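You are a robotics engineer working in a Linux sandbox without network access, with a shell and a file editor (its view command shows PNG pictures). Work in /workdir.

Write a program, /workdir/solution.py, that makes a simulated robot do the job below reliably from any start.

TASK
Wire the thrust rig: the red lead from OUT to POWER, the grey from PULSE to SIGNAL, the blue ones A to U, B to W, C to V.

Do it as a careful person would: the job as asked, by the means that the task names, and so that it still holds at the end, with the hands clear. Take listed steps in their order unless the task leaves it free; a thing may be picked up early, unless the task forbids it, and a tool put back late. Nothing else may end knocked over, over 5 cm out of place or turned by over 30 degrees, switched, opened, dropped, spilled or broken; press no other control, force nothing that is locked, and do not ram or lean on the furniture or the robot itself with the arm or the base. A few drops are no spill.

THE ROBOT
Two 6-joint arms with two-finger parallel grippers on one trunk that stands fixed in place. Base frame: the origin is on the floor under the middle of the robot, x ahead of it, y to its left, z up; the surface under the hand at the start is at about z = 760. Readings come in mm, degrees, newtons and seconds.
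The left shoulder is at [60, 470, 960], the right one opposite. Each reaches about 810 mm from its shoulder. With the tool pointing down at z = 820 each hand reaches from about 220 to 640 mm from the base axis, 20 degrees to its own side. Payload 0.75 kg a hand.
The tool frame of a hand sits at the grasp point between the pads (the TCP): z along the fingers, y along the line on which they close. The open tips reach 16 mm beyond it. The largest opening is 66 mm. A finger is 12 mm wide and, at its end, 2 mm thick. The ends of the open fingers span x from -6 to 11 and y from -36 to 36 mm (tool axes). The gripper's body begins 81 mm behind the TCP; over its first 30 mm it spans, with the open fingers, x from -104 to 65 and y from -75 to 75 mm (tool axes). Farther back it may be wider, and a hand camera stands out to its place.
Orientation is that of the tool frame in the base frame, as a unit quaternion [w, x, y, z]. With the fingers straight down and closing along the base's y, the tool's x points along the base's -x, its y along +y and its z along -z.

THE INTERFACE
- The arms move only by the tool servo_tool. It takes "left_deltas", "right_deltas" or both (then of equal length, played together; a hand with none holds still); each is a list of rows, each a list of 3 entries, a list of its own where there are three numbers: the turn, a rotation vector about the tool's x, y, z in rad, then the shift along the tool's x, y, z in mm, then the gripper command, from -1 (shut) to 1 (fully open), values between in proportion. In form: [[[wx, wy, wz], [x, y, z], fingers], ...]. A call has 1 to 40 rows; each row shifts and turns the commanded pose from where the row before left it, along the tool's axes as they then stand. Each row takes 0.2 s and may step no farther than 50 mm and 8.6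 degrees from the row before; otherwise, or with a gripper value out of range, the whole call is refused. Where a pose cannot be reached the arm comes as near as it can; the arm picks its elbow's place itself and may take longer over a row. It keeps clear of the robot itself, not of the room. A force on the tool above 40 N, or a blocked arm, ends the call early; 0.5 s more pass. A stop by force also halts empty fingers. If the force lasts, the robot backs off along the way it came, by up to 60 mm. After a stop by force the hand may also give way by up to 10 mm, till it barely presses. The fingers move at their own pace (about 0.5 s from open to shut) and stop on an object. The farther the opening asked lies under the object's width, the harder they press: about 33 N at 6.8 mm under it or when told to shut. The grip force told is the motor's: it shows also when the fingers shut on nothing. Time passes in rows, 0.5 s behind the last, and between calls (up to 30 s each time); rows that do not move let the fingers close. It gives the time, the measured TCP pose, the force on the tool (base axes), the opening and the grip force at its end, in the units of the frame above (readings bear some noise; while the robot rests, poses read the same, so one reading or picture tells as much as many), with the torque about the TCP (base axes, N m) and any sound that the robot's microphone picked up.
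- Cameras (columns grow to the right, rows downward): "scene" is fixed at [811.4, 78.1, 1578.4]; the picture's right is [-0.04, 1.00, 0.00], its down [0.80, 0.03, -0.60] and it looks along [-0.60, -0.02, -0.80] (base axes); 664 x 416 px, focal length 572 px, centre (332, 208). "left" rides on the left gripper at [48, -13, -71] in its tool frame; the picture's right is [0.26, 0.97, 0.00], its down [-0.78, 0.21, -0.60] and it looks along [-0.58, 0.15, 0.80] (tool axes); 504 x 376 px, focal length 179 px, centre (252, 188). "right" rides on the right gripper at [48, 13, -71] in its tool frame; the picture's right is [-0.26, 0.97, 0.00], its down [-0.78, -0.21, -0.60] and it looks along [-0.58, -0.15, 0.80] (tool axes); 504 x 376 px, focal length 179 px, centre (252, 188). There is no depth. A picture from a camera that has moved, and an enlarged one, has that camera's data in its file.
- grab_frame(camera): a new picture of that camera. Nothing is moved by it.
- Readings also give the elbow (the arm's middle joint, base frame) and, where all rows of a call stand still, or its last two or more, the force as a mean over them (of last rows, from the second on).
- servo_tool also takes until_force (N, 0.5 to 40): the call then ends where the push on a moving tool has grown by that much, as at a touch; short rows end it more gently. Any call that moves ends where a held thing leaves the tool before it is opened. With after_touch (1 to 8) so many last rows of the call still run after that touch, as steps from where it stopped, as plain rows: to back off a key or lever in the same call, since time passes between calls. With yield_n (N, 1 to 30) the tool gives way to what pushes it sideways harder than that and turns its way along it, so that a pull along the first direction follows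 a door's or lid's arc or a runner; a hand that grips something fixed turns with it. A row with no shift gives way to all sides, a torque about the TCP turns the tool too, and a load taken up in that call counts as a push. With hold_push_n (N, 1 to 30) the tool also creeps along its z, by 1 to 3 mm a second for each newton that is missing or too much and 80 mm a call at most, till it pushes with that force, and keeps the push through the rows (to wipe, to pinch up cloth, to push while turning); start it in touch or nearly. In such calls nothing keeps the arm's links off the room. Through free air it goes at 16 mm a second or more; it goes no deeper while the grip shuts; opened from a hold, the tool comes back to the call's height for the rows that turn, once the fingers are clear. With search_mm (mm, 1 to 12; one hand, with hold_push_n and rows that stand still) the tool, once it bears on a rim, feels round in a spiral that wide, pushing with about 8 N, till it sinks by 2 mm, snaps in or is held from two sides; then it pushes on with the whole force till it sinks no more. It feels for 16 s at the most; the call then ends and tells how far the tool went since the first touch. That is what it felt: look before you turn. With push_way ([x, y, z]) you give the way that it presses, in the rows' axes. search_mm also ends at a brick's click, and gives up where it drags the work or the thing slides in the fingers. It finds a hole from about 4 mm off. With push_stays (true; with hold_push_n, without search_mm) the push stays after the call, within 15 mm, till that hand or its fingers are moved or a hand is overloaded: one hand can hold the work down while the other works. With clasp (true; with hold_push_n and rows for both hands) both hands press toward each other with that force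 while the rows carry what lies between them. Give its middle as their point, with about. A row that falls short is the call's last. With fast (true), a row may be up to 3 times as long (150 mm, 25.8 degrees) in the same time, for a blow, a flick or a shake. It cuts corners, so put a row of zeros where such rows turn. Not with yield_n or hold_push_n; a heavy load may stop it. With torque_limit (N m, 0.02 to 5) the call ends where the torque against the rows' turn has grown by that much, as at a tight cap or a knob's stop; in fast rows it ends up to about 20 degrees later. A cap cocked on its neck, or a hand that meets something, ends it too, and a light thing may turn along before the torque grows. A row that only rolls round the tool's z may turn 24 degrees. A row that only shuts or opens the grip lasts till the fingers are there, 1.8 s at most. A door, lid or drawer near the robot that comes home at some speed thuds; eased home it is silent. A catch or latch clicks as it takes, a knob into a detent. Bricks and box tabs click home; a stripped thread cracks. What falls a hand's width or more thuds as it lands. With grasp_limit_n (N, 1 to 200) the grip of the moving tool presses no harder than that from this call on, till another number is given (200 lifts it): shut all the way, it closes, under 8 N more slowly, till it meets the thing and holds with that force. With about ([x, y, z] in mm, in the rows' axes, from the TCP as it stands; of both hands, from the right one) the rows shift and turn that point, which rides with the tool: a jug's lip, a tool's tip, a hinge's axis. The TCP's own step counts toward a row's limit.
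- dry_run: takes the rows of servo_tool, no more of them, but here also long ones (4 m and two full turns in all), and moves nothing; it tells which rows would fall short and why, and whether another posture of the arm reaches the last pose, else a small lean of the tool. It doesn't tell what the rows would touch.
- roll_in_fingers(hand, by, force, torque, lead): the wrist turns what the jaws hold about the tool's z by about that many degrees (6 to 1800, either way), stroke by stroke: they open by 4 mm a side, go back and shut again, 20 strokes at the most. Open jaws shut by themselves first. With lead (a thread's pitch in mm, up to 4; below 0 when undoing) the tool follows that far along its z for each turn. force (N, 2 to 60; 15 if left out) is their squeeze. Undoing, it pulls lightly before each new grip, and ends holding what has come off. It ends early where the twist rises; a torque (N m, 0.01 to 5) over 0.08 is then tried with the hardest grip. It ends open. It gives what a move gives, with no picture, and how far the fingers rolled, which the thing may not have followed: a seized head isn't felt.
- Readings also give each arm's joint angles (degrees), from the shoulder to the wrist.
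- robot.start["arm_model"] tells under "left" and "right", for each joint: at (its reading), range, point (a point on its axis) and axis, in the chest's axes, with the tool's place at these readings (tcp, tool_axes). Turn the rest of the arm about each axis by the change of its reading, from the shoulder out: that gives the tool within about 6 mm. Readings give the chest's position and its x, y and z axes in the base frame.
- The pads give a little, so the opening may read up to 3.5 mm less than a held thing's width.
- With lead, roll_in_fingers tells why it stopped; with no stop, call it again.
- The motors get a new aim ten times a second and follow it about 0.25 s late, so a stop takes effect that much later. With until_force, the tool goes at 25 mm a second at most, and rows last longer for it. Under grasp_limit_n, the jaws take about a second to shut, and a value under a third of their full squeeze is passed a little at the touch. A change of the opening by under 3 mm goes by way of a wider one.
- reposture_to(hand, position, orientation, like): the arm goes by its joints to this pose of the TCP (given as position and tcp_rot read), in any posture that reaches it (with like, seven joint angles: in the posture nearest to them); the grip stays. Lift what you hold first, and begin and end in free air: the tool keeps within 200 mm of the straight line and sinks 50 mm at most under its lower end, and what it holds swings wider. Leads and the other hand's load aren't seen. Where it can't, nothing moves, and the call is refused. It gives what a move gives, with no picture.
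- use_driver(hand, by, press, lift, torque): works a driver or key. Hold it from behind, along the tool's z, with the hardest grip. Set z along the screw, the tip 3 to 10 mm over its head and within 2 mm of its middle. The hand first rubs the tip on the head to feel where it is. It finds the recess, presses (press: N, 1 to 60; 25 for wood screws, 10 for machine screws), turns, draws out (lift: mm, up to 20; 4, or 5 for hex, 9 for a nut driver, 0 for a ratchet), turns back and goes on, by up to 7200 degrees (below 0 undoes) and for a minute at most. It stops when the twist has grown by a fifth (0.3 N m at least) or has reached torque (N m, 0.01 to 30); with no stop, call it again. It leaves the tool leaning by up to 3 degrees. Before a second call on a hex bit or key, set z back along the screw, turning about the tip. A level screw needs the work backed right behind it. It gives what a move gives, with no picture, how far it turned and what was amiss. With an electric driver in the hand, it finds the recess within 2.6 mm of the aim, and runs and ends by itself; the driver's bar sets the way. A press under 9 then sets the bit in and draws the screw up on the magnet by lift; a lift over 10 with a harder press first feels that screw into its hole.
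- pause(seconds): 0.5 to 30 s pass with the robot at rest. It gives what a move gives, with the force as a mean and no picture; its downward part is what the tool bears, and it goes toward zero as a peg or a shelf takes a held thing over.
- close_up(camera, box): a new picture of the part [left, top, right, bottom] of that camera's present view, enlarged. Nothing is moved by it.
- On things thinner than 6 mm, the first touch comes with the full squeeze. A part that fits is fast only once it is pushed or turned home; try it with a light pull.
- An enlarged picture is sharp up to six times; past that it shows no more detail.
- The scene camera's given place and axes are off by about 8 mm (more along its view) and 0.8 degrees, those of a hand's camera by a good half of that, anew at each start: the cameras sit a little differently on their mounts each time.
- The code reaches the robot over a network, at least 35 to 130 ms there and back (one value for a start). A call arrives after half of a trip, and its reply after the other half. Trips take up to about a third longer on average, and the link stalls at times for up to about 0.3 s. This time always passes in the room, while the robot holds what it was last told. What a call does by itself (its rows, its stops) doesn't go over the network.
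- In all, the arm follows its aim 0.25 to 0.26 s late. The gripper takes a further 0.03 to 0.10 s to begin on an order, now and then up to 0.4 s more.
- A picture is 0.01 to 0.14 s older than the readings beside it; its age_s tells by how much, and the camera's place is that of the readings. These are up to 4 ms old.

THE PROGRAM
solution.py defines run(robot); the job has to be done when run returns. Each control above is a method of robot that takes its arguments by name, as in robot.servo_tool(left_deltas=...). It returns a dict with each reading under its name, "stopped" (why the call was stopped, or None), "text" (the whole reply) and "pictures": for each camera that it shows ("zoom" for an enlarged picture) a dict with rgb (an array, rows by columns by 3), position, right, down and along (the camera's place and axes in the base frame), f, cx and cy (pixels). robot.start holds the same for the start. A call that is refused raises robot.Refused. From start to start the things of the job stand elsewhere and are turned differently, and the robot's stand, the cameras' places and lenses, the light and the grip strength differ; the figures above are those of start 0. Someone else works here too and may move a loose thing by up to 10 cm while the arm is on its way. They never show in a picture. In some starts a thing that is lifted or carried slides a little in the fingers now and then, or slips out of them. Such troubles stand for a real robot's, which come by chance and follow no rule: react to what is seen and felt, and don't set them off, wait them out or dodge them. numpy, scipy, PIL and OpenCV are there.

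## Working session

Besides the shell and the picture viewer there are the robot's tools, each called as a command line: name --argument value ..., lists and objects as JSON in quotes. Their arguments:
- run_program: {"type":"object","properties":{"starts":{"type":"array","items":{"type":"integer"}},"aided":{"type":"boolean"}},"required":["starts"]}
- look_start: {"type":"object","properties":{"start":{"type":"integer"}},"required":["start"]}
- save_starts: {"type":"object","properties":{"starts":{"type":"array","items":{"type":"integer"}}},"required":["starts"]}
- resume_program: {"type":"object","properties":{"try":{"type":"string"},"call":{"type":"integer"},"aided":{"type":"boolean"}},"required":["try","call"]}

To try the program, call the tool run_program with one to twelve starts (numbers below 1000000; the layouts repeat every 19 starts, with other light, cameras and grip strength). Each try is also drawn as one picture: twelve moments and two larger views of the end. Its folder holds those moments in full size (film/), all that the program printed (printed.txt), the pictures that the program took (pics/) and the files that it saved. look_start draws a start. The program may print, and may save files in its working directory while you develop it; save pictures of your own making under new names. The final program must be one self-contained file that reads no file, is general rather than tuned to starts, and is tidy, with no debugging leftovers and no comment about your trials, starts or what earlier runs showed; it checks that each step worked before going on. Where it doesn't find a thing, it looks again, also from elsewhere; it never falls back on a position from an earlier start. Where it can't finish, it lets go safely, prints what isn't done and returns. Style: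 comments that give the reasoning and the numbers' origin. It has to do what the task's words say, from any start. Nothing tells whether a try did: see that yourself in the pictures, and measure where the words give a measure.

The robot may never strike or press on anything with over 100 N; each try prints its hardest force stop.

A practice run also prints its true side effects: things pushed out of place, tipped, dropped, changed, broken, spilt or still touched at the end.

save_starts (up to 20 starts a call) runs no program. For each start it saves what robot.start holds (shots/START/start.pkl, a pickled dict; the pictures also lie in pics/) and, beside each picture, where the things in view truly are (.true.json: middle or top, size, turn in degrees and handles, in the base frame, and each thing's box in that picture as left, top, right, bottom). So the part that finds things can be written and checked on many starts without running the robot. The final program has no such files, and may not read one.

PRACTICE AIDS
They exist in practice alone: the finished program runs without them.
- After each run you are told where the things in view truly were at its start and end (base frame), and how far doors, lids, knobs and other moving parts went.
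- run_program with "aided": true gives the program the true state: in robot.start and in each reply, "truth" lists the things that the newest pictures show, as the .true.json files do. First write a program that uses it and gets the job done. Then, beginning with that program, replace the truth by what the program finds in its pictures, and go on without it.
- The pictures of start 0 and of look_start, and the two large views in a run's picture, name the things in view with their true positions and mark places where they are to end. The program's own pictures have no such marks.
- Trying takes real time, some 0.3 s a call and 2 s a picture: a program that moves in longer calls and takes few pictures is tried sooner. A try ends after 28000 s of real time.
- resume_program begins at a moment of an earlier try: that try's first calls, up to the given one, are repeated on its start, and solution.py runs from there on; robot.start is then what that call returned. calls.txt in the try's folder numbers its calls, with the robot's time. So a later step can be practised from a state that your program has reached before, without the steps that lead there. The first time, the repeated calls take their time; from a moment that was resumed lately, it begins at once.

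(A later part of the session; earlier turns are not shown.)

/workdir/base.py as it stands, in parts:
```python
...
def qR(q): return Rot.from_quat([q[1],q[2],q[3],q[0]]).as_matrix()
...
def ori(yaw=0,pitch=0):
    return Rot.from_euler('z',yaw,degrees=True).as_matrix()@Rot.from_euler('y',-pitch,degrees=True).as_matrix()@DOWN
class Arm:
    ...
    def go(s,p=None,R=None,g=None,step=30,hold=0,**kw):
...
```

run_program --starts '[7]' --aided true

```text
start 7: the program ran to its end; ended at 14 s after 25 calls; force stops 0; side effects: none; picture: runs/003_start7/film.png
truly, at the start (base frame, mm): red rig lead middle [440.0, 114.0, 762.0]; red rig plug middle [389.0, 199.0, 766.0], turned 133.0 degrees; red rig plug middle [423.0, 220.0, 766.0], turned 113.0 degrees; grey rig lead middle [273.0, 118.0, 762.0]; grey rig plug middle [309.0, 219.0, 766.0], turned -56.0 degrees; grey rig plug middle [343.0, 198.0, 766.0], turned -20.0 degrees; blue rig lead middle [363.0, -65.0, 763.0]; blue rig plug middle [357.0, 39.0, 766.0], turned 112.0 degrees; blue rig plug middle [389.0, 15.0, 766.0], turned 20.0 degrees; blue rig lead middle [360.0, -152.0, 763.0]; blue rig plug middle [306.0, -59.0, 766.0], turned 106.0 degrees; blue rig plug middle [345.0, -55.0, 766.0], turned 91.0 degrees; blue rig lead middle [310.0, -284.0, 762.0]; blue rig plug middle [307.0, -178.0, 766.0], turned 64.0 degrees; blue rig plug middle [346.0, -185.0, 766.0], turned 69.0 degrees; sponge middle [625.0, -25.0, 769.0]
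truly, at the end (base frame, mm): red rig lead middle [440.0, 114.0, 762.0]; red rig plug middle [389.0, 199.0, 766.0], turned 133.0 degrees; red rig plug middle [423.0, 220.0, 766.0], turned 113.0 degrees; grey rig lead middle [273.0, 118.0, 762.0]; grey rig plug middle [309.0, 219.0, 766.0], turned -56.0 degrees; grey rig plug middle [343.0, 198.0, 766.0], turned -20.0 degrees; blue rig lead middle [363.0, -65.0, 763.0]; blue rig plug middle [357.0, 39.0, 766.0], turned 112.0 degrees; blue rig plug middle [389.0, 15.0, 766.0], turned 20.0 degrees; blue rig lead middle [360.0, -152.0, 763.0]; blue rig plug middle [306.0, -59.0, 766.0], turned 106.0 degrees; blue rig plug middle [345.0, -55.0, 766.0], turned 91.0 degrees; blue rig lead middle [310.0, -284.0, 762.0]; blue rig plug middle [307.0, -178.0, 766.0], turned 64.0 degrees; blue rig plug middle [346.0, -185.0, 766.0], turned 69.0 degrees; red arming switch middle [686.0, 229.0, 814.0], turned to -22.0 degrees (shut -22.0, open 22.0)
truly, parts that move: fourth motor turns from 0 (shut) to 360 (open) degrees: 0 at the start, 0 to 0 on the way, 0 at the end; transmitter bind button slides from 0 (shut) to 2 (open) mm: -0 at the start, -0 to -0 on the way, -0 at the end; red arming switch turns from -22 (shut) to 22 (open) degrees: -22 at the start, -22 to -22 on the way, -22 at the end
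, -0.01]
left_width: 66.0
left_grip_force: 0.0
left_joint angles: [45.3, 12.8, 0.0, 107.9, 0.2, 58.8, 45.1]
left_elbow: [147.9, 380.8, 1239.0]
right_position: [324.1, -142.4, 1036.7]
right_tcp_rot: [-0.004, -0.001, 1.0, -0.004]
right_force: [-1.7, -2.7, -3.0]
right_ft_torque: [0.31, -0.13, 0.01]
right_width: 66.0
right_grip_force: 0.1
right_joint angles: [51.1, 12.5, 0.0, 78.1, 0.1, 90.0, 50.9]
right_elbow: [137.1, -374.0, 1240.2]
left joints allow a turn about the tool's z of: [220.0, -130.0]
chest position: [-0.0, 0.1, 959.9]
chest axes: [[1.0, 0.0, 0.0], [0.0, 1.0, 0.0], [0.0, 0.0, 1.0]]
1.3333022594451904
left t 3.0 cmd [330. 200. 880.] err [ 0.  -3.   5.3] [-0.5 -0.3  0. ] F [ 0.7 -1.8  5.2] w 66.0 None []
left t 3.8 cmd [330. 200. 880.] err [ 0.  -2.9  5.1] [-0.5 -0.3  0. ] F [ 1.3 -2.5  4.5] w 66.0 None []
taken dict_keys(['stopped', 'text', 'taken', 'truth', 'pictures'])
3.4709036350250244
left t 5.0 cmd [370. 200. 830.] err [ 2.6 -2.2  7. ] [-1.   0.1  0.4] F [ 2.2 -1.6  5.3] w 66.0 None []
2.98 times; it has an f, cx and cy of its own
{'position': array([302.8, 186.3, 886.2]), 'right': array([-0.2429,  0.9645, -0.1032]), 'down': array([0.5233, 0.22  , 0.8232]), 'along': array([ 0.8168,  0.1459, -0.5582]), 'f': 535.4, 'cx': 252.0, 'cy': 262.6, 'age_s': 0.11, 'rgb': (376, 504, 3)}
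{'position': array([302.7, 186.3, 886. ]), 'right': array([-0.2427,  0.9646, -0.1032]), 'down': array([0.5231, 0.2198, 0.8234]), 'along': array([ 0.817 ,  0.1458, -0.5579]), 'f': 179.4, 'cx': 252.0, 'cy': 188.0, 'age_s': 0.091, 'rgb': (376, 504, 3)}
{'position': array([302.7, 186.3, 886. ]), 'right': array([-0.2425,  0.9646, -0.1032]), 'down': array([0.5231, 0.2197, 0.8235]), 'along': array([ 0.8171,  0.1457, -0.5578]), 'f': 301.4, 'cx': 255.4, 'cy': 251.8, 'age_s': 0.104, 'rgb': (376, 504, 3)}
{'position': array([302.7, 186.3, 886. ]), 'right': array([-0.2425,  0.9646, -0.1031]), 'down': array([0.5231, 0.2196, 0.8235]), 'along': array([ 0.8171,  0.1457, -0.5578]), 'f': 674.6, 'cx': 259.5, 'cy': 330.9, 'age_s': 0.098, 'rgb': (376, 504, 3)}
left t 6.9 cmd [370.  50. 830.] err [-0.7  2.1  3.7] [-0.4  0.1 -0.3] F [-7.1 13.1  1.8] w 66.0 None []
left t 10.3 cmd [326. 210. 830.] err [-1.  -2.2 -5.9] [ 0.6  0.8 -0.6] F [ 8.9 -9.1 -4.3] w 66.0 None []
left t 11.8 cmd [326. 210. 800.] err [ 2.1 -5.2  6.7] [-0.9 -0.6 -0.2] F [ 1.9 -3.2  5.8] w 24.6 None []
left t 13.5 cmd [326. 210. 850.] err [ -4.    0.4 -10.4] [ 0.8  1.1 -0.2] F [-1.1  0.3 -8.7] w 0.0 None []
17.809038639068604
```

```bash
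cd /workdir; ls -R runs/003_start7; cat runs/003_start7/calls.txt; head -30 runs/003_start7/printed.txt; cat > mont.py <<'EOF'
import sys,numpy as np,cv2
def mont(files,out,cols=3,scale=1):
    ims=[]
    for f in files:
        im=cv2.imread(f) if isinstance(f,str) else f
        if im.shape[:2]!=(376,504): im=cv2.resize(im,(504,376),interpolation=cv2.INTER_AREA)
        if scale!=1: im=cv2.resize(im,None,fx=scale,fy=scale,interpolation=cv2.INTER_AREA if scale<1 else cv2.INTER_CUBIC)
        if isinstance(f,str): cv2.putText(im,f.split('/')[-1][:-4],(3,12),0,0.45,(0,255,0),1)
        ims.append(im)
    while len(ims)%cols: ims.append(ims[0]*0)
    cv2.imwrite(out,np.vstack([np.hstack(ims[i:i+cols]) for i in range(0,len(ims),cols)]))
if __name__=='__main__':
    mont(sys.argv[3:],'v/m.png',int(sys.argv[1]),float(sys.argv[2]))
EOF
python3 mont.py 3 1 $(ls runs/003_start7/pics/*.png)
```

```text
runs/003_start7:
calls.txt
film
film.png
pics
printed.txt
solution.py

runs/003_start7/film:
00_0s.png
01_0s.png
02_5s.png
03_5s.png
04_5s.png
05_5s.png
06_10s.png
07_10s.png
08_10s.png
09_10s.png
10_14s.png
11_14s.png

runs/003_start7/pics:
000_left.json
000_left.png
000_right.json
000_right.png
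000_scene.json
000_scene.png
004_left.json
004_left.png
006_left.json
006_left.png
008_zoom.json
008_zoom.png
009_zoom.json
009_zoom.png
010_zoom.json
010_zoom.png
011_zoom.json
011_zoom.png
013_left.json
013_left.png
014_zoom.json
014_zoom.png
017_left.json
017_left.png
018_zoom.json
018_zoom.png
020_left.json
020_left.png
021_zoom.json
021_zoom.png
023_left.json
023_left.png
024_zoom.json
024_zoom.png
025_zoom.json
025_zoom.png
026_zoom.json
026_zoom.png
027_zoom.json
027_zoom.png
1 2.2 s servo_tool
2 3.0 s servo_tool
3 3.8 s servo_tool
4 3.8 s grab_frame
5 5.0 s servo_tool
6 5.1 s grab_frame
7 5.1 s close_up
8 5.2 s close_up
9 5.3 s close_up
10 5.4 s close_up
11 6.9 s servo_tool
12 7.1 s grab_frame
13 7.1 s close_up
14 10.3 s servo_tool
15 10.4 s grab_frame
16 10.4 s close_up
17 11.8 s servo_tool
18 11.8 s grab_frame
19 11.9 s close_up
20 13.5 s servo_tool
21 13.5 s grab_frame
22 13.6 s close_up
23 13.7 s close_up
24 13.8 s close_up
25 13.9 s close_up
left t 2.2 cmd [330. 200. 880.] err [-0.1 -3.6  6.2] [-0.5 -0.3  0. ] F [ 1.8 -2.7  5.7] w 66.0 None []
clock: 2.2
left_position: [329.9, 196.4, 886.2]
left_tcp_rot: [0.003, 0.0, 1.0, -0.004]
left_force: [1.8, -2.7, 5.7]
left_ft_torque: [0.22, 0.13, -0.01]
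left_width: 66.0
left_grip_force: 0.0
left_joint angles: [45.3, 12.8, 0.0, 107.9, 0.2, 58.8, 45.1]
left_elbow: [147.9, 380.8, 1239.0]
right_position: [324.1, -142.4, 1036.7]
right_tcp_rot: [-0.004, -0.001, 1.0, -0.004]
right_force: [-1.7, -2.7, -3.0]
right_ft_torque: [0.31, -0.13, 0.01]
right_width: 66.0
right_grip_force: 0.1
right_joint angles: [51.1, 12.5, 0.0, 78.1, 0.1, 90.0, 50.9]
right_elbow: [137.1, -374.0, 1240.2]
left joints allow a turn about the tool's z of: [220.0, -130.0]
chest position: [-0.0, 0.1, 959.9]
chest axes: [[1.0, 0.0, 0.0], [0.0, 1.0, 0.0], [0.0, 0.0, 1.0]]
1.3333022594451904
left t 3.0 cmd [330. 200. 880.] err [ 0.  -3.   5.3] [-0.5 -0.3  0. ] F [ 0.7 -1.8  5.2] w 66.0 None []
left t 3.8 cmd [330. 200. 880.] err [ 0.  -2.9  5.1] [-0.5 -0.3  0. ] F [ 1.3 -2.5  4.5] w 66.0 None []
taken dict_keys(['stopped', 'text', 'taken', 'truth', 'pictures'])
3.4709036350250244
left t 5.0 cmd [370. 200. 830.] err [ 2.6 -2.2  7. ] [-1.   0.1  0.4] F [ 2.2 -1.6  5.3] w 66.0 None []
2.98 times; it has an f, cx and cy of its own
{'position': array([302.8, 186.3, 886.2]), 'right': array([-0.2429,  0.9645, -0.1032]), 'down': array([0.5233, 0.22  , 0.8232]), 'along': array([ 0.8168,  0.1459, -0.5582]), 'f': 535.4, 'cx': 252.0, 'cy': 262.6, 'age_s': 0.11, 'rgb': (376, 504, 3)}
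{'position': array([302.7, 186.3, 886. ]), 'right': array([-0.2427,  0.9646, -0.1032]), 'down': array([0.5231, 0.2198, 0.8234]), 'along': array([ 0.817 ,  0.1458, -0.5579]), 'f': 179.4, 'cx': 252.0, 'cy': 188.0, 'age_s': 0.091, 'rgb': (376, 504, 3)}
```

View /workdir/v/m.png

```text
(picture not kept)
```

```bash
cd /workdir; cat base.py > solution.py; cat >> solution.py <<'EOF'
def run(robot):
    rng=np.random.default_rng(1);D=[]
    A={'left':Arm(robot,'left'),'right':Arm(robot,'right')}
    def snap(a):
        o=robot.grab_frame(camera=a.side)
        D.append(dict(side=a.side,pic=o['pictures'][a.side],o={k:v for k,v in a.o.items() if k not in('pictures','text','truth')},cp=a.cp,cR=a.cR))
    A['right'].go([250,-380,1050])
    for side,sg in(('left',1),('right',-1)):
        a=A[side]
        for i in range(45):
            p=[rng.uniform(290,400),sg*rng.uniform(0,320),rng.uniform(850,980)]
            R=ori(rng.uniform(-70,100),rng.uniform(-5,40))@Rot.from_rotvec([np.radians(rng.uniform(-15,15)),0,0]).as_matrix()
            a.go(p,R,hold=3);snap(a)
        p=np.array([370,sg*120,850.]);a.go(p,ori(0,25),hold=3);snap(a)
        for ax in range(3):
            for d in(25,0,-25,0):
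                a.go(p+np.eye(3)[ax]*d,hold=3);snap(a)
        a.go([250,sg*380,1050],ori(0,0))
    pickle.dump(dict(D=D,start={k:v for k,v in robot.start.items()}),open('data.pkl','wb'))
EOF
```

```text
(no output)
```

run_program --starts '[7,16]' --aided true

```text
start 7: the program ran to its end; ended at 337 s after 235 calls; force stops 0; side effects: none; picture: runs/004_start7/film.png
truly, at the start (base frame, mm): red rig lead middle [440.0, 114.0, 762.0]; red rig plug middle [389.0, 199.0, 766.0], turned 133.0 degrees; red rig plug middle [423.0, 220.0, 766.0], turned 113.0 degrees; grey rig lead middle [273.0, 118.0, 762.0]; grey rig plug middle [309.0, 219.0, 766.0], turned -56.0 degrees; grey rig plug middle [343.0, 198.0, 766.0], turned -20.0 degrees; blue rig lead middle [363.0, -65.0, 763.0]; blue rig plug middle [357.0, 39.0, 766.0], turned 112.0 degrees; blue rig plug middle [389.0, 15.0, 766.0], turned 20.0 degrees; blue rig lead middle [360.0, -152.0, 763.0]; blue rig plug middle [306.0, -59.0, 766.0], turned 106.0 degrees; blue rig plug middle [345.0, -55.0, 766.0], turned 91.0 degrees; blue rig lead middle [310.0, -284.0, 762.0]; blue rig plug middle [307.0, -178.0, 766.0], turned 64.0 degrees; blue rig plug middle [346.0, -185.0, 766.0], turned 69.0 degrees; sponge middle [625.0, -25.0, 769.0]
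truly, at the end (base frame, mm): red rig lead middle [440.0, 114.0, 762.0]; red rig plug middle [389.0, 199.0, 766.0], turned 133.0 degrees; red rig plug middle [423.0, 220.0, 766.0], turned 113.0 degrees; grey rig lead middle [273.0, 118.0, 762.0]; grey rig plug middle [309.0, 219.0, 766.0], turned -56.0 degrees; grey rig plug middle [343.0, 198.0, 766.0], turned -20.0 degrees; blue rig lead middle [363.0, -65.0, 763.0]; blue rig plug middle [357.0, 39.0, 766.0], turned 112.0 degrees; blue rig plug middle [389.0, 15.0, 766.0], turned 20.0 degrees; blue rig lead middle [360.0, -152.0, 763.0]; blue rig plug middle [306.0, -59.0, 766.0], turned 106.0 degrees; blue rig plug middle [345.0, -55.0, 766.0], turned 91.0 degrees; blue rig lead middle [310.0, -284.0, 762.0]; blue rig plug middle [307.0, -178.0, 766.0], turned 64.0 degrees; blue rig plug middle [346.0, -185.0, 766.0], turned 69.0 degrees; motor arm middle [383.0, -554.0, 754.0], turned 2.0 degrees
truly, parts that move: fourth motor turns from 0 (shut) to 360 (open) degrees: 0 at the start, 0 to 0 on the way, 0 at the end; transmitter bind button slides from 0 (shut) to 2 (open) mm: -0 at the start, -0 to -0 on the way, -0 at the end
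 2.  -10.5] F [11.9  7.6 -3.3] w 66.0 None []
right t 293.9 cmd [ 377.1 -216.1  904.8] err [ 18.3 -10.2  -1.5] [  1.8   1.4 -10.1] F [-13.7  -8.5  -2. ] w 66.0 None []
right t 298.6 cmd [ 299.2 -100.   883.2] err [41.8 -0.4  4.8] [  1.8   1.5 -10.6] F [ -9.5 -10.8   0.2] w 66.0 None []
right t 302.0 cmd [ 330.7 -104.6  943.2] err [41.2 -7.3  2.9] [  1.7   1.6 -10.3] F [ -8.2 -15.7  -2.9] w 66.0 None []
right t 304.2 cmd [ 387.7 -234.7  903. ] err [ 17.1 -11.2 -13.7] [  0.8   2.2 -10.2] F [ 8.2  8.6 -4.4] w 66.0 None []
right t 306.5 cmd [ 305.2 -135.8  919.5] err [35.6 -4.3 -5.2] [  0.7   2.2 -10.6] F [-2.4 -4.8 -5.5] w 66.0 None []
right t 308.8 cmd [ 335.5 -219.8  892.8] err [19.2 -2.1 -7.7] [  1.2   2.5 -10.4] F [10.6  8.9 -3.7] w 66.0 None []
right t 312.0 cmd [ 325.9 -302.3  975.6] err [  4.9  -4.6 -12.5] [  1.1   2.7 -11.1] F [  0.9  -0.3 -10.2] w 66.0 None []
right t 316.1 cmd [ 370. -120.  850.] err [ 36.6 -11.    1.5] [  2.1   1.5 -10.6] F [ -8.6 -12.9   2. ] w 66.0 None []
right t 317.5 cmd [ 395. -120.  850.] err [ 34.8 -13.9   1. ] [  2.2   1.4 -10.4] F [-10.3 -12.    0.9] w 66.0 None []
right t 318.9 cmd [ 370. -120.  850.] err [ 36.2 -11.4 -11.3] [  1.    2.2 -10.7] F [ 9.4 12.3 -3.4] w 66.0 None []
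right t 320.4 cmd [ 345. -120.  850.] err [ 36.8  -5.3 -11. ] [  1.    2.2 -10.7] F [ 9.7 13.1 -7. ] w 66.0 None []
right t 321.8 cmd [ 370. -120.  850.] err [ 33.1 -11.2  -2.5] [  1.4   1.7 -10.6] F [-8.  -8.7 -0.5] w 66.0 None []
right t 323.3 cmd [370. -95. 850.] err [ 39.6 -12.4   2.6] [  2.    1.2 -10.7] F [ -8.7 -14.2   1. ] w 66.0 None []
right t 324.7 cmd [ 370. -120.  850.] err [ 33.5  -9.6 -12.3] [  0.7   2.3 -10.5] F [11.2 15.2 -4.3] w 66.0 None []
right t 326.2 cmd [ 370. -145.  850.] err [ 29.4  -8.6 -12. ] [  0.5   2.3 -10.6] F [10.4 13.  -5.2] w 66.0 None []
right t 327.6 cmd [ 370. -120.  850.] err [ 35.9 -11.6   1.3] [  1.9   1.2 -10.6] F [ -8.9 -14.3   1.3] w 66.0 None []
right t 329.1 cmd [ 370. -120.  875.] err [ 33.5 -14.2 -17. ] [  0.    2.4 -10.8] F [ 0.2 -1.6 -9.7] w 66.0 None []
right t 330.5 cmd [ 370. -120.  850.] err [38.9 -6.9  6.3] [  2.3   1.1 -10.8] F [2.2 2.3 5.3] w 66.0 None []
right t 332.0 cmd [ 370. -120.  825.] err [38.6 -6.1  6. ] [  2.3   1.1 -10.8] F [3.  1.7 5.7] w 66.0 None []
right t 333.4 cmd [ 370. -120.  850.] err [ 33.5 -12.4 -15.4] [  0.2   2.3 -10.6] F [ 3.4  4.4 -7.6] w 66.0 None []
right t 336.5 cmd [ 250. -380. 1050.] err [ -4.6  10.1 -10.4] [  1.4   1.8 -10.7] F [ 3.6  1.9 -4.7] w 66.0 None []

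start 16: the program ran to its end; ended at 334 s after 235 calls; force stops 0; side effects: none; picture: runs/004_start16/film.png
truly, at the start (base frame, mm): red rig lead middle [398.0, 153.0, 762.0]; red rig plug middle [400.0, 257.0, 766.0], turned 97.0 degrees; red rig plug middle [439.0, 248.0, 766.0], turned 66.0 degrees; grey rig lead middle [330.0, 133.0, 762.0]; grey rig plug middle [317.0, 239.0, 766.0], turned 83.0 degrees; grey rig plug middle [357.0, 237.0, 766.0], turned 90.0 degrees; blue rig lead middle [377.0, -41.0, 762.0]; blue rig plug middle [349.0, 62.0, 766.0], turned 109.0 degrees; blue rig plug middle [389.0, 62.0, 766.0], turned 92.0 degrees; blue rig lead middle [450.0, -235.0, 762.0]; blue rig plug middle [390.0, -149.0, 766.0], turned 112.0 degrees; blue rig plug middle [426.0, -131.0, 766.0], turned 118.0 degrees; blue rig lead middle [331.0, -109.0, 762.0]; blue rig plug middle [306.0, -7.0, 766.0], turned 77.0 degrees; blue rig plug middle [346.0, -5.0, 766.0], turned 74.0 degrees; transmitter bind button middle [674.0, 157.0, 802.0], slid to -0.0 (shut 0.0, open 2.0)
truly, at the end (base frame, mm): red rig lead middle [398.0, 153.0, 762.0]; red rig plug middle [400.0, 257.0, 766.0], turned 97.0 degrees; red rig plug middle [439.0, 248.0, 766.0], turned 66.0 degrees; grey rig lead middle [330.0, 133.0, 762.0]; grey rig plug middle [317.0, 239.0, 766.0], turned 83.0 degrees; grey rig plug middle [357.0, 237.0, 766.0], turned 90.0 degrees; blue rig lead middle [377.0, -41.0, 762.0]; blue rig plug middle [349.0, 62.0, 766.0], turned 109.0 degrees; blue rig plug middle [389.0, 62.0, 766.0], turned 92.0 degrees; blue rig lead middle [450.0, -235.0, 762.0]; blue rig plug middle [390.0, -149.0, 766.0], turned 112.0 degrees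; blue rig plug middle [426.0, -131.0, 766.0], turned 118.0 degrees; blue rig lead middle [331.0, -109.0, 762.0]; blue rig plug middle [306.0, -7.0, 766.0], turned 77.0 degrees; blue rig plug middle [346.0, -5.0, 766.0], turned 74.0 degrees; top plate middle [560.0, -533.0, 763.0], turned -90.0 degrees
truly, parts that move: transmitter bind button slides from 0 (shut) to 2 (open) mm: -0 at the start, -0 to -0 on the way, -0 at the end; fourth motor turns from 0 (shut) to 360 (open) degrees: 0 at the start, 0 to 0 on the way, 0 at the end
 [ 377.1 -216.1  904.8] err [  63.6 -111.6    5.2] [ 12.1 -22.9  84.8] F [-0.8 -1.8 -6.3] w 66.0 None []
right t 295.7 cmd [ 299.2 -100.   883.2] err [  34.2 -278.9  -26.5] [ 11.2 -25.3  84.7] F [5.1 0.2 0.4] w 66.0 None []
right t 299.1 cmd [ 330.7 -104.6  943.2] err [  -4.1 -268.   -22.4] [ 11.7 -24.8  85.5] F [12.2 -1.7 -4.8] w 66.0 None []
right t 301.4 cmd [ 387.7 -234.7  903. ] err [ 72.1 -83.8  23.9] [ 11.5 -24.7  85. ] F [-12.7  -2.9   0.8] w 66.0 None []
right t 303.6 cmd [ 305.2 -135.8  919.5] err [  55.8 -253.5  -28.1] [ 12.2 -24.6  84.5] F [12.3 -0.5 -7. ] w 66.0 None []
right t 305.9 cmd [ 335.5 -219.8  892.8] err [ 111.6 -141.     3.2] [ 11.4 -24.7  84.5] F [-15.5   1.2   0.4] w 66.0 None []
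right t 309.1 cmd [ 325.9 -302.3  975.6] err [ 188.  -105.2  -16.3] [ 13.6 -22.9  84.5] F [-0.3  0.1 -7.2] w 66.0 None []
right t 313.2 cmd [ 370. -120.  850.] err [ -12.4 -182.5    5. ] [ 11.3 -24.6  85. ] F [ 9.9 -2.1 -4.7] w 66.0 None []
right t 314.6 cmd [ 395. -120.  850.] err [ -40.9 -159.8    7.6] [ 12.4 -23.4  85.1] F [-2.4 -2.5 -9.2] w 66.0 None []
right t 316.1 cmd [ 370. -120.  850.] err [  -8.5 -180.7    8.9] [ 10.7 -25.4  85.1] F [3.  2.6 5.5] w 66.0 None []
right t 317.5 cmd [ 345. -120.  850.] err [  16.2 -203.7   -1.2] [ 10.7 -25.4  85.1] F [3.2 1.6 5.1] w 66.0 None []
right t 319.0 cmd [ 370. -120.  850.] err [ -15.1 -182.    -0.9] [ 12.4 -23.8  85.1] F [ 2.6 -1.5 -9.2] w 66.0 None []
right t 320.4 cmd [370. -95. 850.] err [ -36.1 -204.7   -0.8] [ 12.  -24.1  84.9] F [11.9 -0.8 -8.4] w 66.0 None []
right t 321.9 cmd [ 370. -120.  850.] err [ -13.5 -182.     6.9] [ 11.1 -24.9  85.2] F [-10.2   0.9   4.4] w 66.0 None []
right t 323.3 cmd [ 370. -145.  850.] err [  12.1 -158.2   10.7] [ 11.2 -24.9  85.2] F [-9.7 -0.8  3.1] w 66.0 None []
right t 324.8 cmd [ 370. -120.  850.] err [ -10.7 -181.2    0.9] [ 12.1 -24.   84.9] F [11.3 -1.1 -7.6] w 66.0 None []
right t 326.2 cmd [ 370. -120.  875.] err [ -14.  -190.2   -2. ] [ 11.7 -24.3  85.1] F [12.4  1.7 -8.7] w 66.0 None []
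right t 327.6 cmd [ 370. -120.  850.] err [  -9.6 -181.9    8.1] [ 11.2 -25.3  85. ] F [-2.3 -2.2  5. ] w 66.0 None []
right t 329.1 cmd [ 370. -120.  825.] err [  -9.4 -173.5   10. ] [ 11.5 -24.8  84.9] F [-8.6 -2.5  5.9] w 66.0 None []
right t 330.6 cmd [ 370. -120.  850.] err [ -11.5 -181.7    0.4] [ 11.7 -24.1  85.1] F [ 9.3  2.5 -9.2] w 66.0 None []
right t 333.6 cmd [ 250. -380. 1050.] err [ 327.8 -132.2  -27.3] [ 12.  -24.9  85.1] F [-19.8   6.6  -7.3] w 66.0 None []
```

```bash
cd /workdir; python3 - <<'EOF'
import pickle,numpy as np
from base import *
np.set_printoptions(precision=1,suppress=True,linewidth=200)
for s in (7,16):
    d=pickle.load(open(f'runs/004_start{s}/data.pkl','rb'))
    last=np.zeros(3)
    for i,e in enumerate(d['D']):
        sd=e['side'];o=e['o'];R=qR(o[sd+'_tcp_rot'])
        w=np.degrees(Rot.from_matrix(R@e['cR'].T).as_rotvec())
        if np.linalg.norm(w-last)>4 or o['stopped'] or i%12==0: print(s,i,sd,np.array(o[sd+'_position'])-e['cp'],w,o[sd+'_joint angles'],o['stopped'],[(k,o[k]) for k in o if k not in d['start'] and 'allow' not in k])
        last=w
EOF
```

```text
7 0 left [ 0.3 -2.5  4.4] [-0.8 -0.4 -0.3] [33.8, 9.8, 0.0, 115.8, -6.3, 60.8, 128.3] None [('left_mean force', [1.19, -1.74, 5.76]), ('right_mean force', [8.71, 5.13, 2.68])]
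7 12 left [-0.4 13.  -3.7] [-2.3  0.1 -1. ] [33.4, 15.1, 0.0, 102.4, 34.2, 51.9, -55.3] None [('left_mean force', [-11.39, 6.25, -1.01]), ('right_mean force', [2.55, 1.28, -0.03])]
7 24 left [  1.9  11.3 -17.1] [-1.8  1.1 -1.1] [43.3, 18.2, 0.0, 105.6, -14.2, 71.1, 110.6] None [('left_mean force', [7.91, -8.28, -5.1]), ('right_mean force', [1.03, 0.68, -0.01])]
7 36 left [ 0.2 18.2 -0.2] [-2.   0.1 -0.8] [59.2, 12.7, 0.0, 98.7, 0.1, 53.2, 85.2] None [('left_mean force', [-6.25, 11.22, -1.88]), ('right_mean force', [0.57, -0.01, 0.04])]
7 44 left [-11.   32.1   9.9] [-6.1  2.3 -3.2] [55.9, 68.2, 0.0, 14.4, -7.3, 120.4, 144.3] None [('left hand out of reach, approached as far as the arm can', 'row 5 (row 5: joint 2 at its end (1 is at the shoulder); short by 27.0 mm and 5.0 degrees)')]
7 48 left [-7.1 34.7 -9.4] [-4.8  2.8 -2.7] [55.6, 16.3, 0.0, 117.2, -28.6, 32.2, 76.3] None [('left_mean force', [8.23, -10.71, -5.09]), ('right_mean force', [0.23, 0.14, -0.13])]
7 58 right [-0.5 -3.4  4.1] [-0.2 -0.3  0. ] [46.3, 15.5, 0.0, 103.5, 21.0, 57.8, -44.7] None [('left_mean force', [2.13, -1.36, -5.8]), ('right_mean force', [-8.66, -10.12, 0.9])]
7 60 right [-0.4  1.5 -5.2] [-0.2  0.8  0.3] [41.7, 9.0, 0.0, 130.5, 9.9, 8.9, -31.8] None [('left_mean force', [4.87, -1.26, -2.67]), ('right_mean force', [8.88, 9.57, -7.33])]
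7 72 right [-3.2 -2.9  2.5] [0.5 0.  0.4] [46.2, 4.2, 0.0, 120.2, 18.5, 37.3, -5.2] None [('left_mean force', [1.77, -0.45, -0.4]), ('right_mean force', [-8.08, -9.81, 0.87])]
7 84 right [ 0.7 -2.   3.1] [ 0.5 -0.3  0.1] [56.5, 16.8, 0.0, 94.6, -8.3, 67.1, 102.5] None [('left_mean force', [1.18, -0.4, -0.24]), ('right_mean force', [-8.33, -13.94, -2.6])]
7 90 right [ 3.7  3.3 -7. ] [  1.6   1.4 -10.7] [32.7, -11.5, 0.0, 152.4, -71.3, 1.2, 66.3] None [('right hand out of reach, approached as far as the arm can', "row 11 (row 11: the arm can't take that pose from this posture; short by 2.0 mm and 3.0 degrees)")]
7 96 right [ 18.3 -10.2  -1.5] [  1.8   1.4 -10.1] [34.8, 21.4, 0.0, 91.4, 2.6, 75.0, 109.6] None [('left_mean force', [0.46, -0.08, -0.22]), ('right_mean force', [-13.2, -8.99, -1.79])]
7 108 right [ 39.6 -12.4   2.6] [  2.    1.2 -10.7] [54.0, 30.1, 0.0, 90.8, -26.9, 50.2, 80.9] None [('left_mean force', [-0.15, -0.23, -0.09]), ('right_mean force', [-9.06, -13.61, 1.04])]
16 0 left [ 1.9 -2.6  3.2] [-0.4 -0.3 -0.2] [33.8, 10.4, 0.0, 115.4, -6.7, 61.0, 128.7] None [('left_mean force', [3.45, -3.38, 3.58]), ('right_mean force', [8.54, 5.19, 2.72])]
16 12 left [ 0.2 13.5 -2.2] [-2.6 -0.2 -0.9] [33.3, 14.9, 0.0, 102.6, 34.3, 51.7, -55.5] None [('left_mean force', [-11.68, 6.35, -0.19]), ('right_mean force', [2.19, 1.04, 0.1])]
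16 24 left [  4.9  10.  -18.1] [-2.   0.9 -1.4] [43.1, 18.5, 0.0, 105.2, -14.2, 70.7, 110.3] None [('left_mean force', [10.51, -10.6, -4.74]), ('right_mean force', [1.36, 0.66, 0.3])]
16 36 left [ 0.2 18.2 -0.8] [-2.  -0.1 -1. ] [59.1, 12.7, 0.0, 98.8, 0.1, 53.0, 85.0] None [('left_mean force', [-5.77, 10.83, -0.66]), ('right_mean force', [0.49, 0.13, 0.01])]
16 44 left [-12.   34.1   4.7] [-5.4  2.5 -3. ] [55.9, 66.9, 0.0, 18.2, -7.4, 118.6, 144.7] None [('left hand out of reach, approached as far as the arm can', 'row 5 (row 5: the arm is stretched; short by 28.0 mm and 5.0 degrees)')]
16 48 left [ -8.5  35.6 -10.1] [-4.9  2.5 -2.8] [55.7, 16.1, 0.0, 117.9, -29.4, 31.7, 77.1] None [('left_mean force', [8.23, -10.98, -5.75]), ('right_mean force', [0.57, 0.13, 0.0])]
16 58 right [-1.7 -2.7  3.6] [-0.  -0.3 -0.3] [46.4, 15.4, 0.0, 103.7, 21.2, 57.5, -44.6] None [('left_mean force', [4.72, -1.17, -5.02]), ('right_mean force', [-8.39, -10.15, 0.99])]
16 60 right [-0.7  1.6 -4.6] [0.  0.7 0.3] [41.8, 8.9, 0.0, 130.6, 10.6, 8.6, -32.3] None [('left_mean force', [2.47, -0.29, -3.82]), ('right_mean force', [9.09, 8.89, -6.25])]
16 72 right [-2.3 -1.1  3.9] [ 0.4 -0.2  0.1] [46.4, 4.3, 0.0, 119.7, 17.9, 37.5, -4.4] None [('left_mean force', [1.56, -0.14, -0.45]), ('right_mean force', [-7.9, -9.36, 0.18])]
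16 84 right [-0.9 -1.3  3.8] [ 0.5 -0.2 -0. ] [56.6, 16.8, 0.0, 94.5, -8.2, 67.3, 102.7] None [('left_mean force', [0.42, -0.08, -0.02]), ('right_mean force', [-7.95, -13.47, -2.39])]
16 91 right [-46.5 -73.7 -75. ] [  5.9 -15.7  71.7] [29.1, -12.6, 0.0, 153.0, -99.6, -5.0, 85.7] None [('right hand out of reach, approached as far as the arm can', "row 1 (row 1: the arm can't take that pose from this posture; short by 8.0 mm and 5.0 degrees)")]
16 93 right [ -18.2 -167.1   13.9] [ 11.1 -25.2  85. ] [24.5, -5.3, 0.0, 134.0, -163.8, -26.5, 174.9] None [('right hand out of reach, approached as far as the arm can', 'row 1 (row 1: joint 6 at its end (1 is at the shoulder); short by 11.0 mm and 2.0 degrees)')]
16 96 right [  63.6 -111.6    5.2] [ 12.1 -22.9  84.8] [14.5, 6.1, 0.0, 114.9, -162.2, -43.7, 164.2] None [('left_mean force', [0.18, -0.1, 0.17]), ('right_mean force', [1.1, -0.59, -5.59])]
16 108 right [ -36.1 -204.7   -0.8] [ 12.  -24.1  84.9] [5.2, 9.4, 0.0, 143.2, -99.0, -47.2, 28.0] None [('left_mean force', [0.09, -0.08, 0.22]), ('right_mean force', [11.28, -0.72, -8.03])]
```

```bash
cd /workdir; cat > kin.py <<'EOF'
import numpy as np
from base import *
def rv(v): return cv2.Rodrigues(np.asarray(v,float))[0]
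def vr(R): return Rot.from_matrix(R).as_rotvec()
K=[0,1,3,4,5,6]
class Kin:
    def __init__(s,start,side):
        m=start['arm_model'][side];c=np.array([0,0,960.])
        s.at=np.radians(m['at'])[K];s.pt=np.array(m['point'])[K]+c;s.ax=np.array(m['axis'])[K];s.ax/=np.linalg.norm(s.ax,axis=1)[:,None]
        s.p=np.array(m['tcp'])+c;s.R=Rot.from_matrix(np.array(m['tool_axes']).T).as_matrix();s.rng=np.radians(m['range'])[K]
    def fk(s,q):
        R=np.eye(3);t=np.zeros(3);P=[];A=[]
        for i in range(6):
            P.append(R@s.pt[i]+t);A.append(R@s.ax[i])
            r=rv(s.ax[i]*(q[i]-s.at[i]));t=t+R@(s.pt[i]-r@s.pt[i]);R=R@r
        p=R@s.p+t;P=np.array(P);A=np.array(A);s.P=P;s.A=A
        return p,R@s.R,np.vstack([np.cross(A,p-P).T,A.T])
    def ik(s,p,R,q):
        q=q.copy()
        for i in range(30):
            a,b,J=s.fk(q);e=np.r_[p-a,200*vr(R@b.T)];J[3:]*=200
            if np.abs(e).max()<1e-3:break
            q+=np.clip(np.linalg.solve(J.T@J+4*np.eye(6),J.T@e),-.3,.3)
        return q
EOF
python3 - <<'EOF'
import pickle,numpy as np
from kin import *
np.set_printoptions(precision=2,suppress=True,linewidth=200)
d=pickle.load(open(f'runs/004_start7/data.pkl','rb'))
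X=[];Y=[]
for i,e in enumerate(d['D']):
    sd=e['side'];o=e['o'];k=Kin(d['start'],sd);q=np.radians(o[sd+'_joint angles'])[K]
    p,R,J=k.fk(q);Rm=qR(o[sd+'_tcp_rot'])
    qm=k.ik(np.array(o[sd+'_position']),Rm,q);qc=k.ik(e['cp'],e['cR'],q)
    tau=J.T@np.r_[np.array(o[sd+'_force'])/1000,o[sd+'_ft_torque']]
    if i<16 or 58<=i<70: print(i,p-o[sd+'_position'],np.degrees(qc-qm),tau,o['chest position'])
    if 58<=i<90:X.append(qc-qm);Y.append(tau)
X=np.array(X);Y=np.array(Y)
for j in range(6):
    c=np.polyfit(X[:,j],Y[:,j],1);print(j,c,np.std(np.polyval(c,X[:,j])-Y[:,j]))
EOF
```

```text
0 [ 0.05 -0.29  0.15] [-0.07  0.71  0.1  -0.51 -0.01  0.57] [ 0.35 -1.92 -1.88  0.13  0.02 -0.01] [-0.0, 0.1, 959.9]
1 [-0.33 -0.15 -0.49] [ 0.06  0.7  -0.57 -0.41  0.22  0.2 ] [ 1.2   0.82  4.39 -0.25  2.16 -0.06] [-0.0, 0.1, 959.9]
2 [ 0.13  0.08 -0.08] [-0.19 -0.63  0.63 -0.31 -0.12  0.44] [ 0.5  -0.25 -2.51  0.2  -1.81 -0.03] [-0.0, 0.1, 959.9]
3 [-0.03  0.23 -0.03] [ 0.16  0.61 -0.61  0.04  0.05 -0.11] [-0.04  0.57  4.09 -0.22  2.67 -0.06] [-0.0, 0.1, 959.9]
4 [-0.13 -0.33 -0.13] [-0.09  0.57 -0.5  -0.34  0.17  0.15] [ 1.15  1.19  4.74 -0.31  2.43 -0.06] [-0.0, 0.1, 959.9]
5 [ 0.1   0.16 -0.08] [ 0.07  0.46 -0.23 -0.23 -0.11 -0.05] [-1.19  1.44  4.77  0.69  3.51  0.  ] [-0.0, 0.1, 959.9]
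6 [ 0.38 -0.1   0.04] [-0.02 -0.99  0.26 -0.61  0.33  0.39] [-0.22  0.38 -3.32  0.32 -2.19 -0.03] [-0.0, 0.1, 959.9]
7 [ 0.06 -0.27 -0.07] [ 0.04  0.91 -0.85 -0.12  0.36 -0.07] [-1.1   0.89  4.56  0.26  2.74  0.05] [-0.0, 0.1, 959.9]
8 [-0.1  -0.05 -0.11] [-0.28 -0.51 -0.26 -0.26  0.05  0.05] [ 0.39 -0.13 -4.19 -0.23 -2.29 -0.09] [-0.0, 0.1, 959.9]
9 [-0.2 -0.1  0. ] [ 0.83  0.01 -0.02 14.76 -0.36 15.47] [-1.62  1.85  3.56  0.05  3.8  -0.07] [-0.0, 0.1, 959.9]
10 [0.1  0.29 0.44] [ 0.74  0.16 -0.39  9.3  -0.22 11.94] [ 0.47 -2.25 -2.08 -0.41 -1.4   0.1 ] [-0.0, 0.1, 959.9]
11 [ 0.33 -0.03  0.24] [ 2.57  0.5  -3.64 -1.75  3.48  4.25] [ 0.56 -0.2  -4.1   0.21 -2.34 -0.01] [-0.0, 0.1, 959.9]
12 [-0.06 -0.4   0.55] [ 2.46  1.03 -3.2  -4.25  0.76  6.52] [ 1.8   0.04  3.59 -0.42  2.18 -0.08] [-0.0, 0.1, 959.9]
13 [ 0.36  0.01 -0.24] [ 4.43 -0.69 -3.01 -5.37  6.06  7.19] [-0.35  0.2  -3.42 -0.22 -1.64  0.07] [-0.0, 0.1, 959.9]
14 [ 0.34 -0.1  -0.08] [ 1.54  4.62 -7.79 -1.3   5.27  1.55] [-0.39  2.05  5.8   0.12  3.77 -0.01] [-0.0, 0.1, 959.9]
15 [-0.15  0.23 -0.2 ] [ 1.65  0.87 -4.68 -1.98  3.73  3.35] [ 0.03 -0.29 -5.14 -0.06 -3.47 -0.03] [-0.0, 0.1, 959.9]
58 [ 0.04  0.38 -0.05] [ 0.13  0.92 -0.44  0.47 -0.35 -0.22] [ 0.76  0.85  4.67 -0.59  3.   -0.06] [-0.0, 0.1, 959.9]
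59 [-0.05  0.06 -0.32] [-0.1   0.85 -0.62 -0.12  0.44  0.12] [-1.07  0.43  4.64  0.44  2.47  0.07] [-0.0, 0.1, 959.9]
60 [ 0.33 -0.34  0.11] [ 0.06 -1.04  0.48 -3.29 -0.28  3.38] [ 0.81  1.4  -2.85  0.03 -1.4  -0.06] [-0.0, 0.1, 959.9]
61 [-0.14  0.13 -0.04] [ 0.    0.82 -0.47 -0.29  0.12  0.55] [ 0.12  1.45  5.36 -0.29  2.75 -0.04] [-0.0, 0.1, 959.9]
62 [-0.01  0.31 -0.  ] [-0.06 -1.29  0.37 -0.39  0.19  0.42] [ 0.17  0.14 -4.16  0.27 -3.09 -0.01] [-0.0, 0.1, 959.9]
63 [-0.01 -0.33 -0.69] [ 0.11  0.68 -0.6  -0.14  0.4   0.2 ] [-0.57  0.23  1.75  0.01  1.3   0.02] [-0.0, 0.1, 959.9]
64 [-0.16  0.2   0.46] [-0.11  0.88 -0.75 -0.08  0.44  0.32] [-0.62  2.11  5.98  0.39  3.55 -0.04] [-0.0, 0.1, 959.9]
65 [ 0.2   0.09 -0.12] [-0.05  0.69 -0.34 -0.08 -0.18  0.14] [ 0.8   0.44  3.92 -0.16  2.47  0.08] [-0.0, 0.1, 959.9]
66 [ 0.29  0.11 -0.07] [ 0.09  0.87 -0.91  0.25  0.49  0.11] [-2.73  1.05  4.99  0.71  3.57 -0.04] [-0.0, 0.1, 959.9]
67 [ 0.    0.26 -0.02] [-0.34 -1.76  0.41  0.41 -0.38 -0.17] [ 0.72 -0.63 -5.74 -0.1  -4.05 -0.02] [-0.0, 0.1, 959.9]
68 [0.32 0.02 0.21] [ 0.14 -1.4   0.23 -0.36  0.51  0.33] [ 0.83  0.01 -4.87  0.18 -3.78  0.04] [-0.0, 0.1, 959.9]
69 [-0.09 -0.06 -0.61] [-0.14  0.86 -1.03 -0.06  0.6   0.31] [-0.02  1.78  5.13  0.01  3.74  0.01] [-0.0, 0.1, 959.9]
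0 [-18.15   0.03] 0.9560699151078353
1 [14.3   0.72] 0.8286979931894901
2 [-467.42   -1.11] 1.6465865903691639
3 [0.17 0.03] 0.3562964325353349
4 [153.71   0.28] 2.498156471163911
5 [0.03 0.  ] 0.04960156734922125
```

```bash
cd /workdir; cat > ba.py <<'EOF'
import pickle,sys,numpy as np,cv2
from kin import *
import scipy.sparse as sp, scipy.sparse.linalg as spl
from scipy.sparse.csgraph import connected_components
np.set_printoptions(precision=2,suppress=True,linewidth=200)
run=sys.argv[1]
d=pickle.load(open(run+'/data.pkl','rb'));D=d['D']
mask={}
for sd in('left','right'):
    g=np.array([e['pic']['rgb'].max(2) for e in D if e['side']==sd])
    mask[sd]=cv2.erode((np.percentile(g,85,axis=0)>105).astype(np.uint8),np.ones((11,11)))
sift=cv2.SIFT_create(contrastThreshold=0.02,enable_precise_upscale=True)
KP=[];DE=[];C=[];Rc=[]
for e in D:
    p=e['pic'];k,de=sift.detectAndCompute(cv2.cvtColor(p['rgb'],cv2.COLOR_RGB2GRAY),mask[e['side']])
    KP.append((np.array([x.pt for x in k]).reshape(-1,2)+.5-[252,188])/179.4);DE.append(np.sqrt(de/de.sum(1,keepdims=True)))
    C.append(p['position']);Rc.append(Rot.from_matrix(np.c_[p['right'],p['down'],p['along']]).as_matrix())
C=np.array(C);Rc=np.array(Rc);C0=C.copy();R0=Rc.copy()
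off=np.r_[0,np.cumsum([len(k) for k in KP])];E=[]
for i in range(len(D)):
    for j in range(i):
        if min(len(DE[i]),len(DE[j]))<10:continue
        S=DE[i]@DE[j].T;b=S.argmax(1);s2=np.partition(S,-2,axis=1)[:,-2];s1=S.max(1)
        ok=((1-s1)<0.64*(1-s2))&(S.argmax(0)[b]==np.arange(len(b)))
        a=np.nonzero(ok)[0];b=b[ok]
        ra=np.c_[KP[i][a],np.ones(len(a))]@Rc[i].T;rb=np.c_[KP[j][b],np.ones(len(a))]@Rc[j].T
        ra/=np.linalg.norm(ra,axis=1)[:,None];rb/=np.linalg.norm(rb,axis=1)[:,None];t=C[i]-C[j];t/=np.linalg.norm(t)+1e-6
        ok=np.abs(np.cross(ra,rb)@t)<0.2;a=a[ok];b=b[ok]
        if len(a)<14:continue
        _,m=cv2.findEssentialMat(KP[i][a],KP[j][b],np.eye(3),cv2.RANSAC,0.999,0.8/179)
        if m is None or m.sum()<12:continue
        m=m.ravel()>0;E+=list(zip(off[i]+a[m],off[j]+b[m]))
E=np.array(E);n,lab=connected_components(sp.coo_matrix((np.ones(len(E)),E.T),(off[-1],)*2),directed=False)
cam=np.repeat(np.arange(len(D)),np.diff(off));uv=np.vstack(KP)
ci=[];pi=[];U=[];X=[]
for l in np.nonzero(np.bincount(lab)>=3)[0]:
    ix=np.nonzero(lab==l)[0];c=cam[ix]
    if len(set(c))<0.85*len(c) or np.ptp(C[c],axis=0).max()<60:continue
    r=np.einsum('nij,nj->ni',Rc[c],np.c_[uv[ix],np.ones(len(ix))]);r/=np.linalg.norm(r,axis=1)[:,None]
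    t=np.clip((790-C[c,2])/np.minimum(r[:,2],-1e-3),80,800)
    ci+=list(c);pi+=[len(X)]*len(c);U+=list(uv[ix]);X.append(np.median(C[c]+t[:,None]*r,0))
ci=np.array(ci);pi=np.array(pi);U=np.array(U);X=np.array(X);N=len(D);print(len(X),len(U))
side=np.array([e['side']=='right' for e in D]).astype(int);I=np.zeros((2,4))
def skew(v):
    z=0*v[:,0];return np.stack([np.stack([z,-v[:,2],v[:,1]],1),np.stack([v[:,2],z,-v[:,0]],1),np.stack([-v[:,1],v[:,0],z],1)],1)
for it in range(60):
    dX=X[pi]-C[ci];Y=np.einsum('nji,nj->ni',Rc[ci],dX);bad=Y[:,2]<15;Y[bad,2]=15;u=Y[:,:2]/Y[:,2:]
    r2=(U**2).sum(1,keepdims=True);JI=-np.stack([U,U*r2,U*0+[1,0],U*0+[0,1]],2)*179.4
    r=(u-U)*179.4+np.einsum('nij,nj->ni',JI,I[side[ci]])
    P=np.zeros((len(u),2,3));P[:,0,0]=P[:,1,1]=1;P[:,:,2]=-u;P*=179.4/Y[:,2,None,None]
    JX=P@Rc[ci].transpose(0,2,1);JR=JX@skew(dX)
    sc=max(0.4,30*0.85**it);e=np.linalg.norm(r,axis=1);w=np.sqrt(1/(1+(e/sc)**2)**(1 if it<35 else 2))*~bad/0.3
    Jv=np.concatenate([-JX,JR,JI,JX],2)*w[:,None,None]
    col=np.concatenate([ci[:,None]*6+np.arange(6),6*N+side[ci][:,None]*4+np.arange(4),6*N+8+pi[:,None]*3+np.arange(3)],1)
    J=sp.csr_matrix((Jv.ravel(),np.repeat(col[:,None],2,1).ravel(),np.arange(2*len(u)+1)*13),(2*len(u),6*N+8+3*len(X)))
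    H=(J.T@J).tocsr();g=J.T@(r*w[:,None]).ravel()
    pw=np.tile([1/8**2]*3+[1/.08**2]*3,N);g[:6*N]+=pw*np.c_[C-C0,Rot.from_matrix(Rc@R0.transpose(0,2,1)).as_rotvec()].ravel()
    H=H+sp.diags(np.r_[pw,[1e12 if it<30 else 1]*8,[1e-4]*(3*len(X))]+H.diagonal()*(1e-3 if it<20 else 1e-7))
    m=6*N+8;A=H[:m,:m].toarray();B=H[:m,m:];Cb=H[m:,m:].tobsr((3,3));Cb.data=np.linalg.inv(Cb.data)
    BC=B@Cb;S=A-(BC@B.T).toarray();a=-np.linalg.solve(S,g[:m]-BC@g[m:]);b=-Cb@(g[m:]+B.T@a)
    x=a[:6*N].reshape(-1,6);C+=x[:,:3];Rc=Rot.from_rotvec(x[:,3:]).as_matrix()@Rc;I+=a[6*N:].reshape(2,4);X+=np.clip(b.reshape(-1,3),-100,100)
print('median err',np.median(e),(e<1).mean());print((I*100))
cnt=np.bincount(ci[e<1],minlength=N);print(cnt)
pickle.dump(dict(C=C,R=Rc,C0=C0,R0=R0,cnt=cnt,X=X,I=I,S=S),open(run+'/ba.pkl','wb'))
EOF
time python3 ba.py runs/004_start7;  python3 ba.py runs/004_start16
```

```text
2778 20181
median err 0.3740720964968959 0.6861404291164958
[[-0.44 -0.14  0.05 -0.21]
 [-0.22 -0.14 -0.08 -0.07]]
[ 63 201 114 162 119 186 156 227 138 102 138  76 167 120 165 204 146 167 187 189 176 165 138 153 129  51 163 163 129 106  37 169  88 167 157 100 190 142 180  48 132 163  90 101  35 235 235 237 192
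 255 189 239 216 234 237 247 202 206  89  99  57  51  34  92 116  84  60  75  82  75  95  75 101  81 102  90  64  96  80  66 102 110  87 116 130  65  67  86  59  71  17  96  90  45 106  77  52 108
 114  69 102  73  40 103  88  82  60  92  85  86  65  99  93  89  67  69]
2202 15386
median err 0.3335974592944507 0.6964123228909398
[[-0.54 -0.18  0.08 -0.37]
 [-0.44 -0.12  0.14 -0.27]]
[ 28 135 108 141  82 128 131 158  91  79 105  54 122 118 110 160  79 125 195 178 111 129  94 113  89  32  90 111 113  82  18 132  93 123 130  74 143 102 146  34  93 132  97  48  37 166 178 170 135
 186 143 192 184 180 186 196 144 159  64 111  41  21  39  53  96  68  61  89  78  80  75  58  75  65  71  74  89  97  54  45  99 100  75  93  91  49  54  65  46  60  20  22  52  47  45   0  37  11
  69  49  76  10   0  98  81  96  83  93  69  93  82  79  96  91  79  89]
real	2m11.784s
user	3m51.656s
sys	0m1.089s
```

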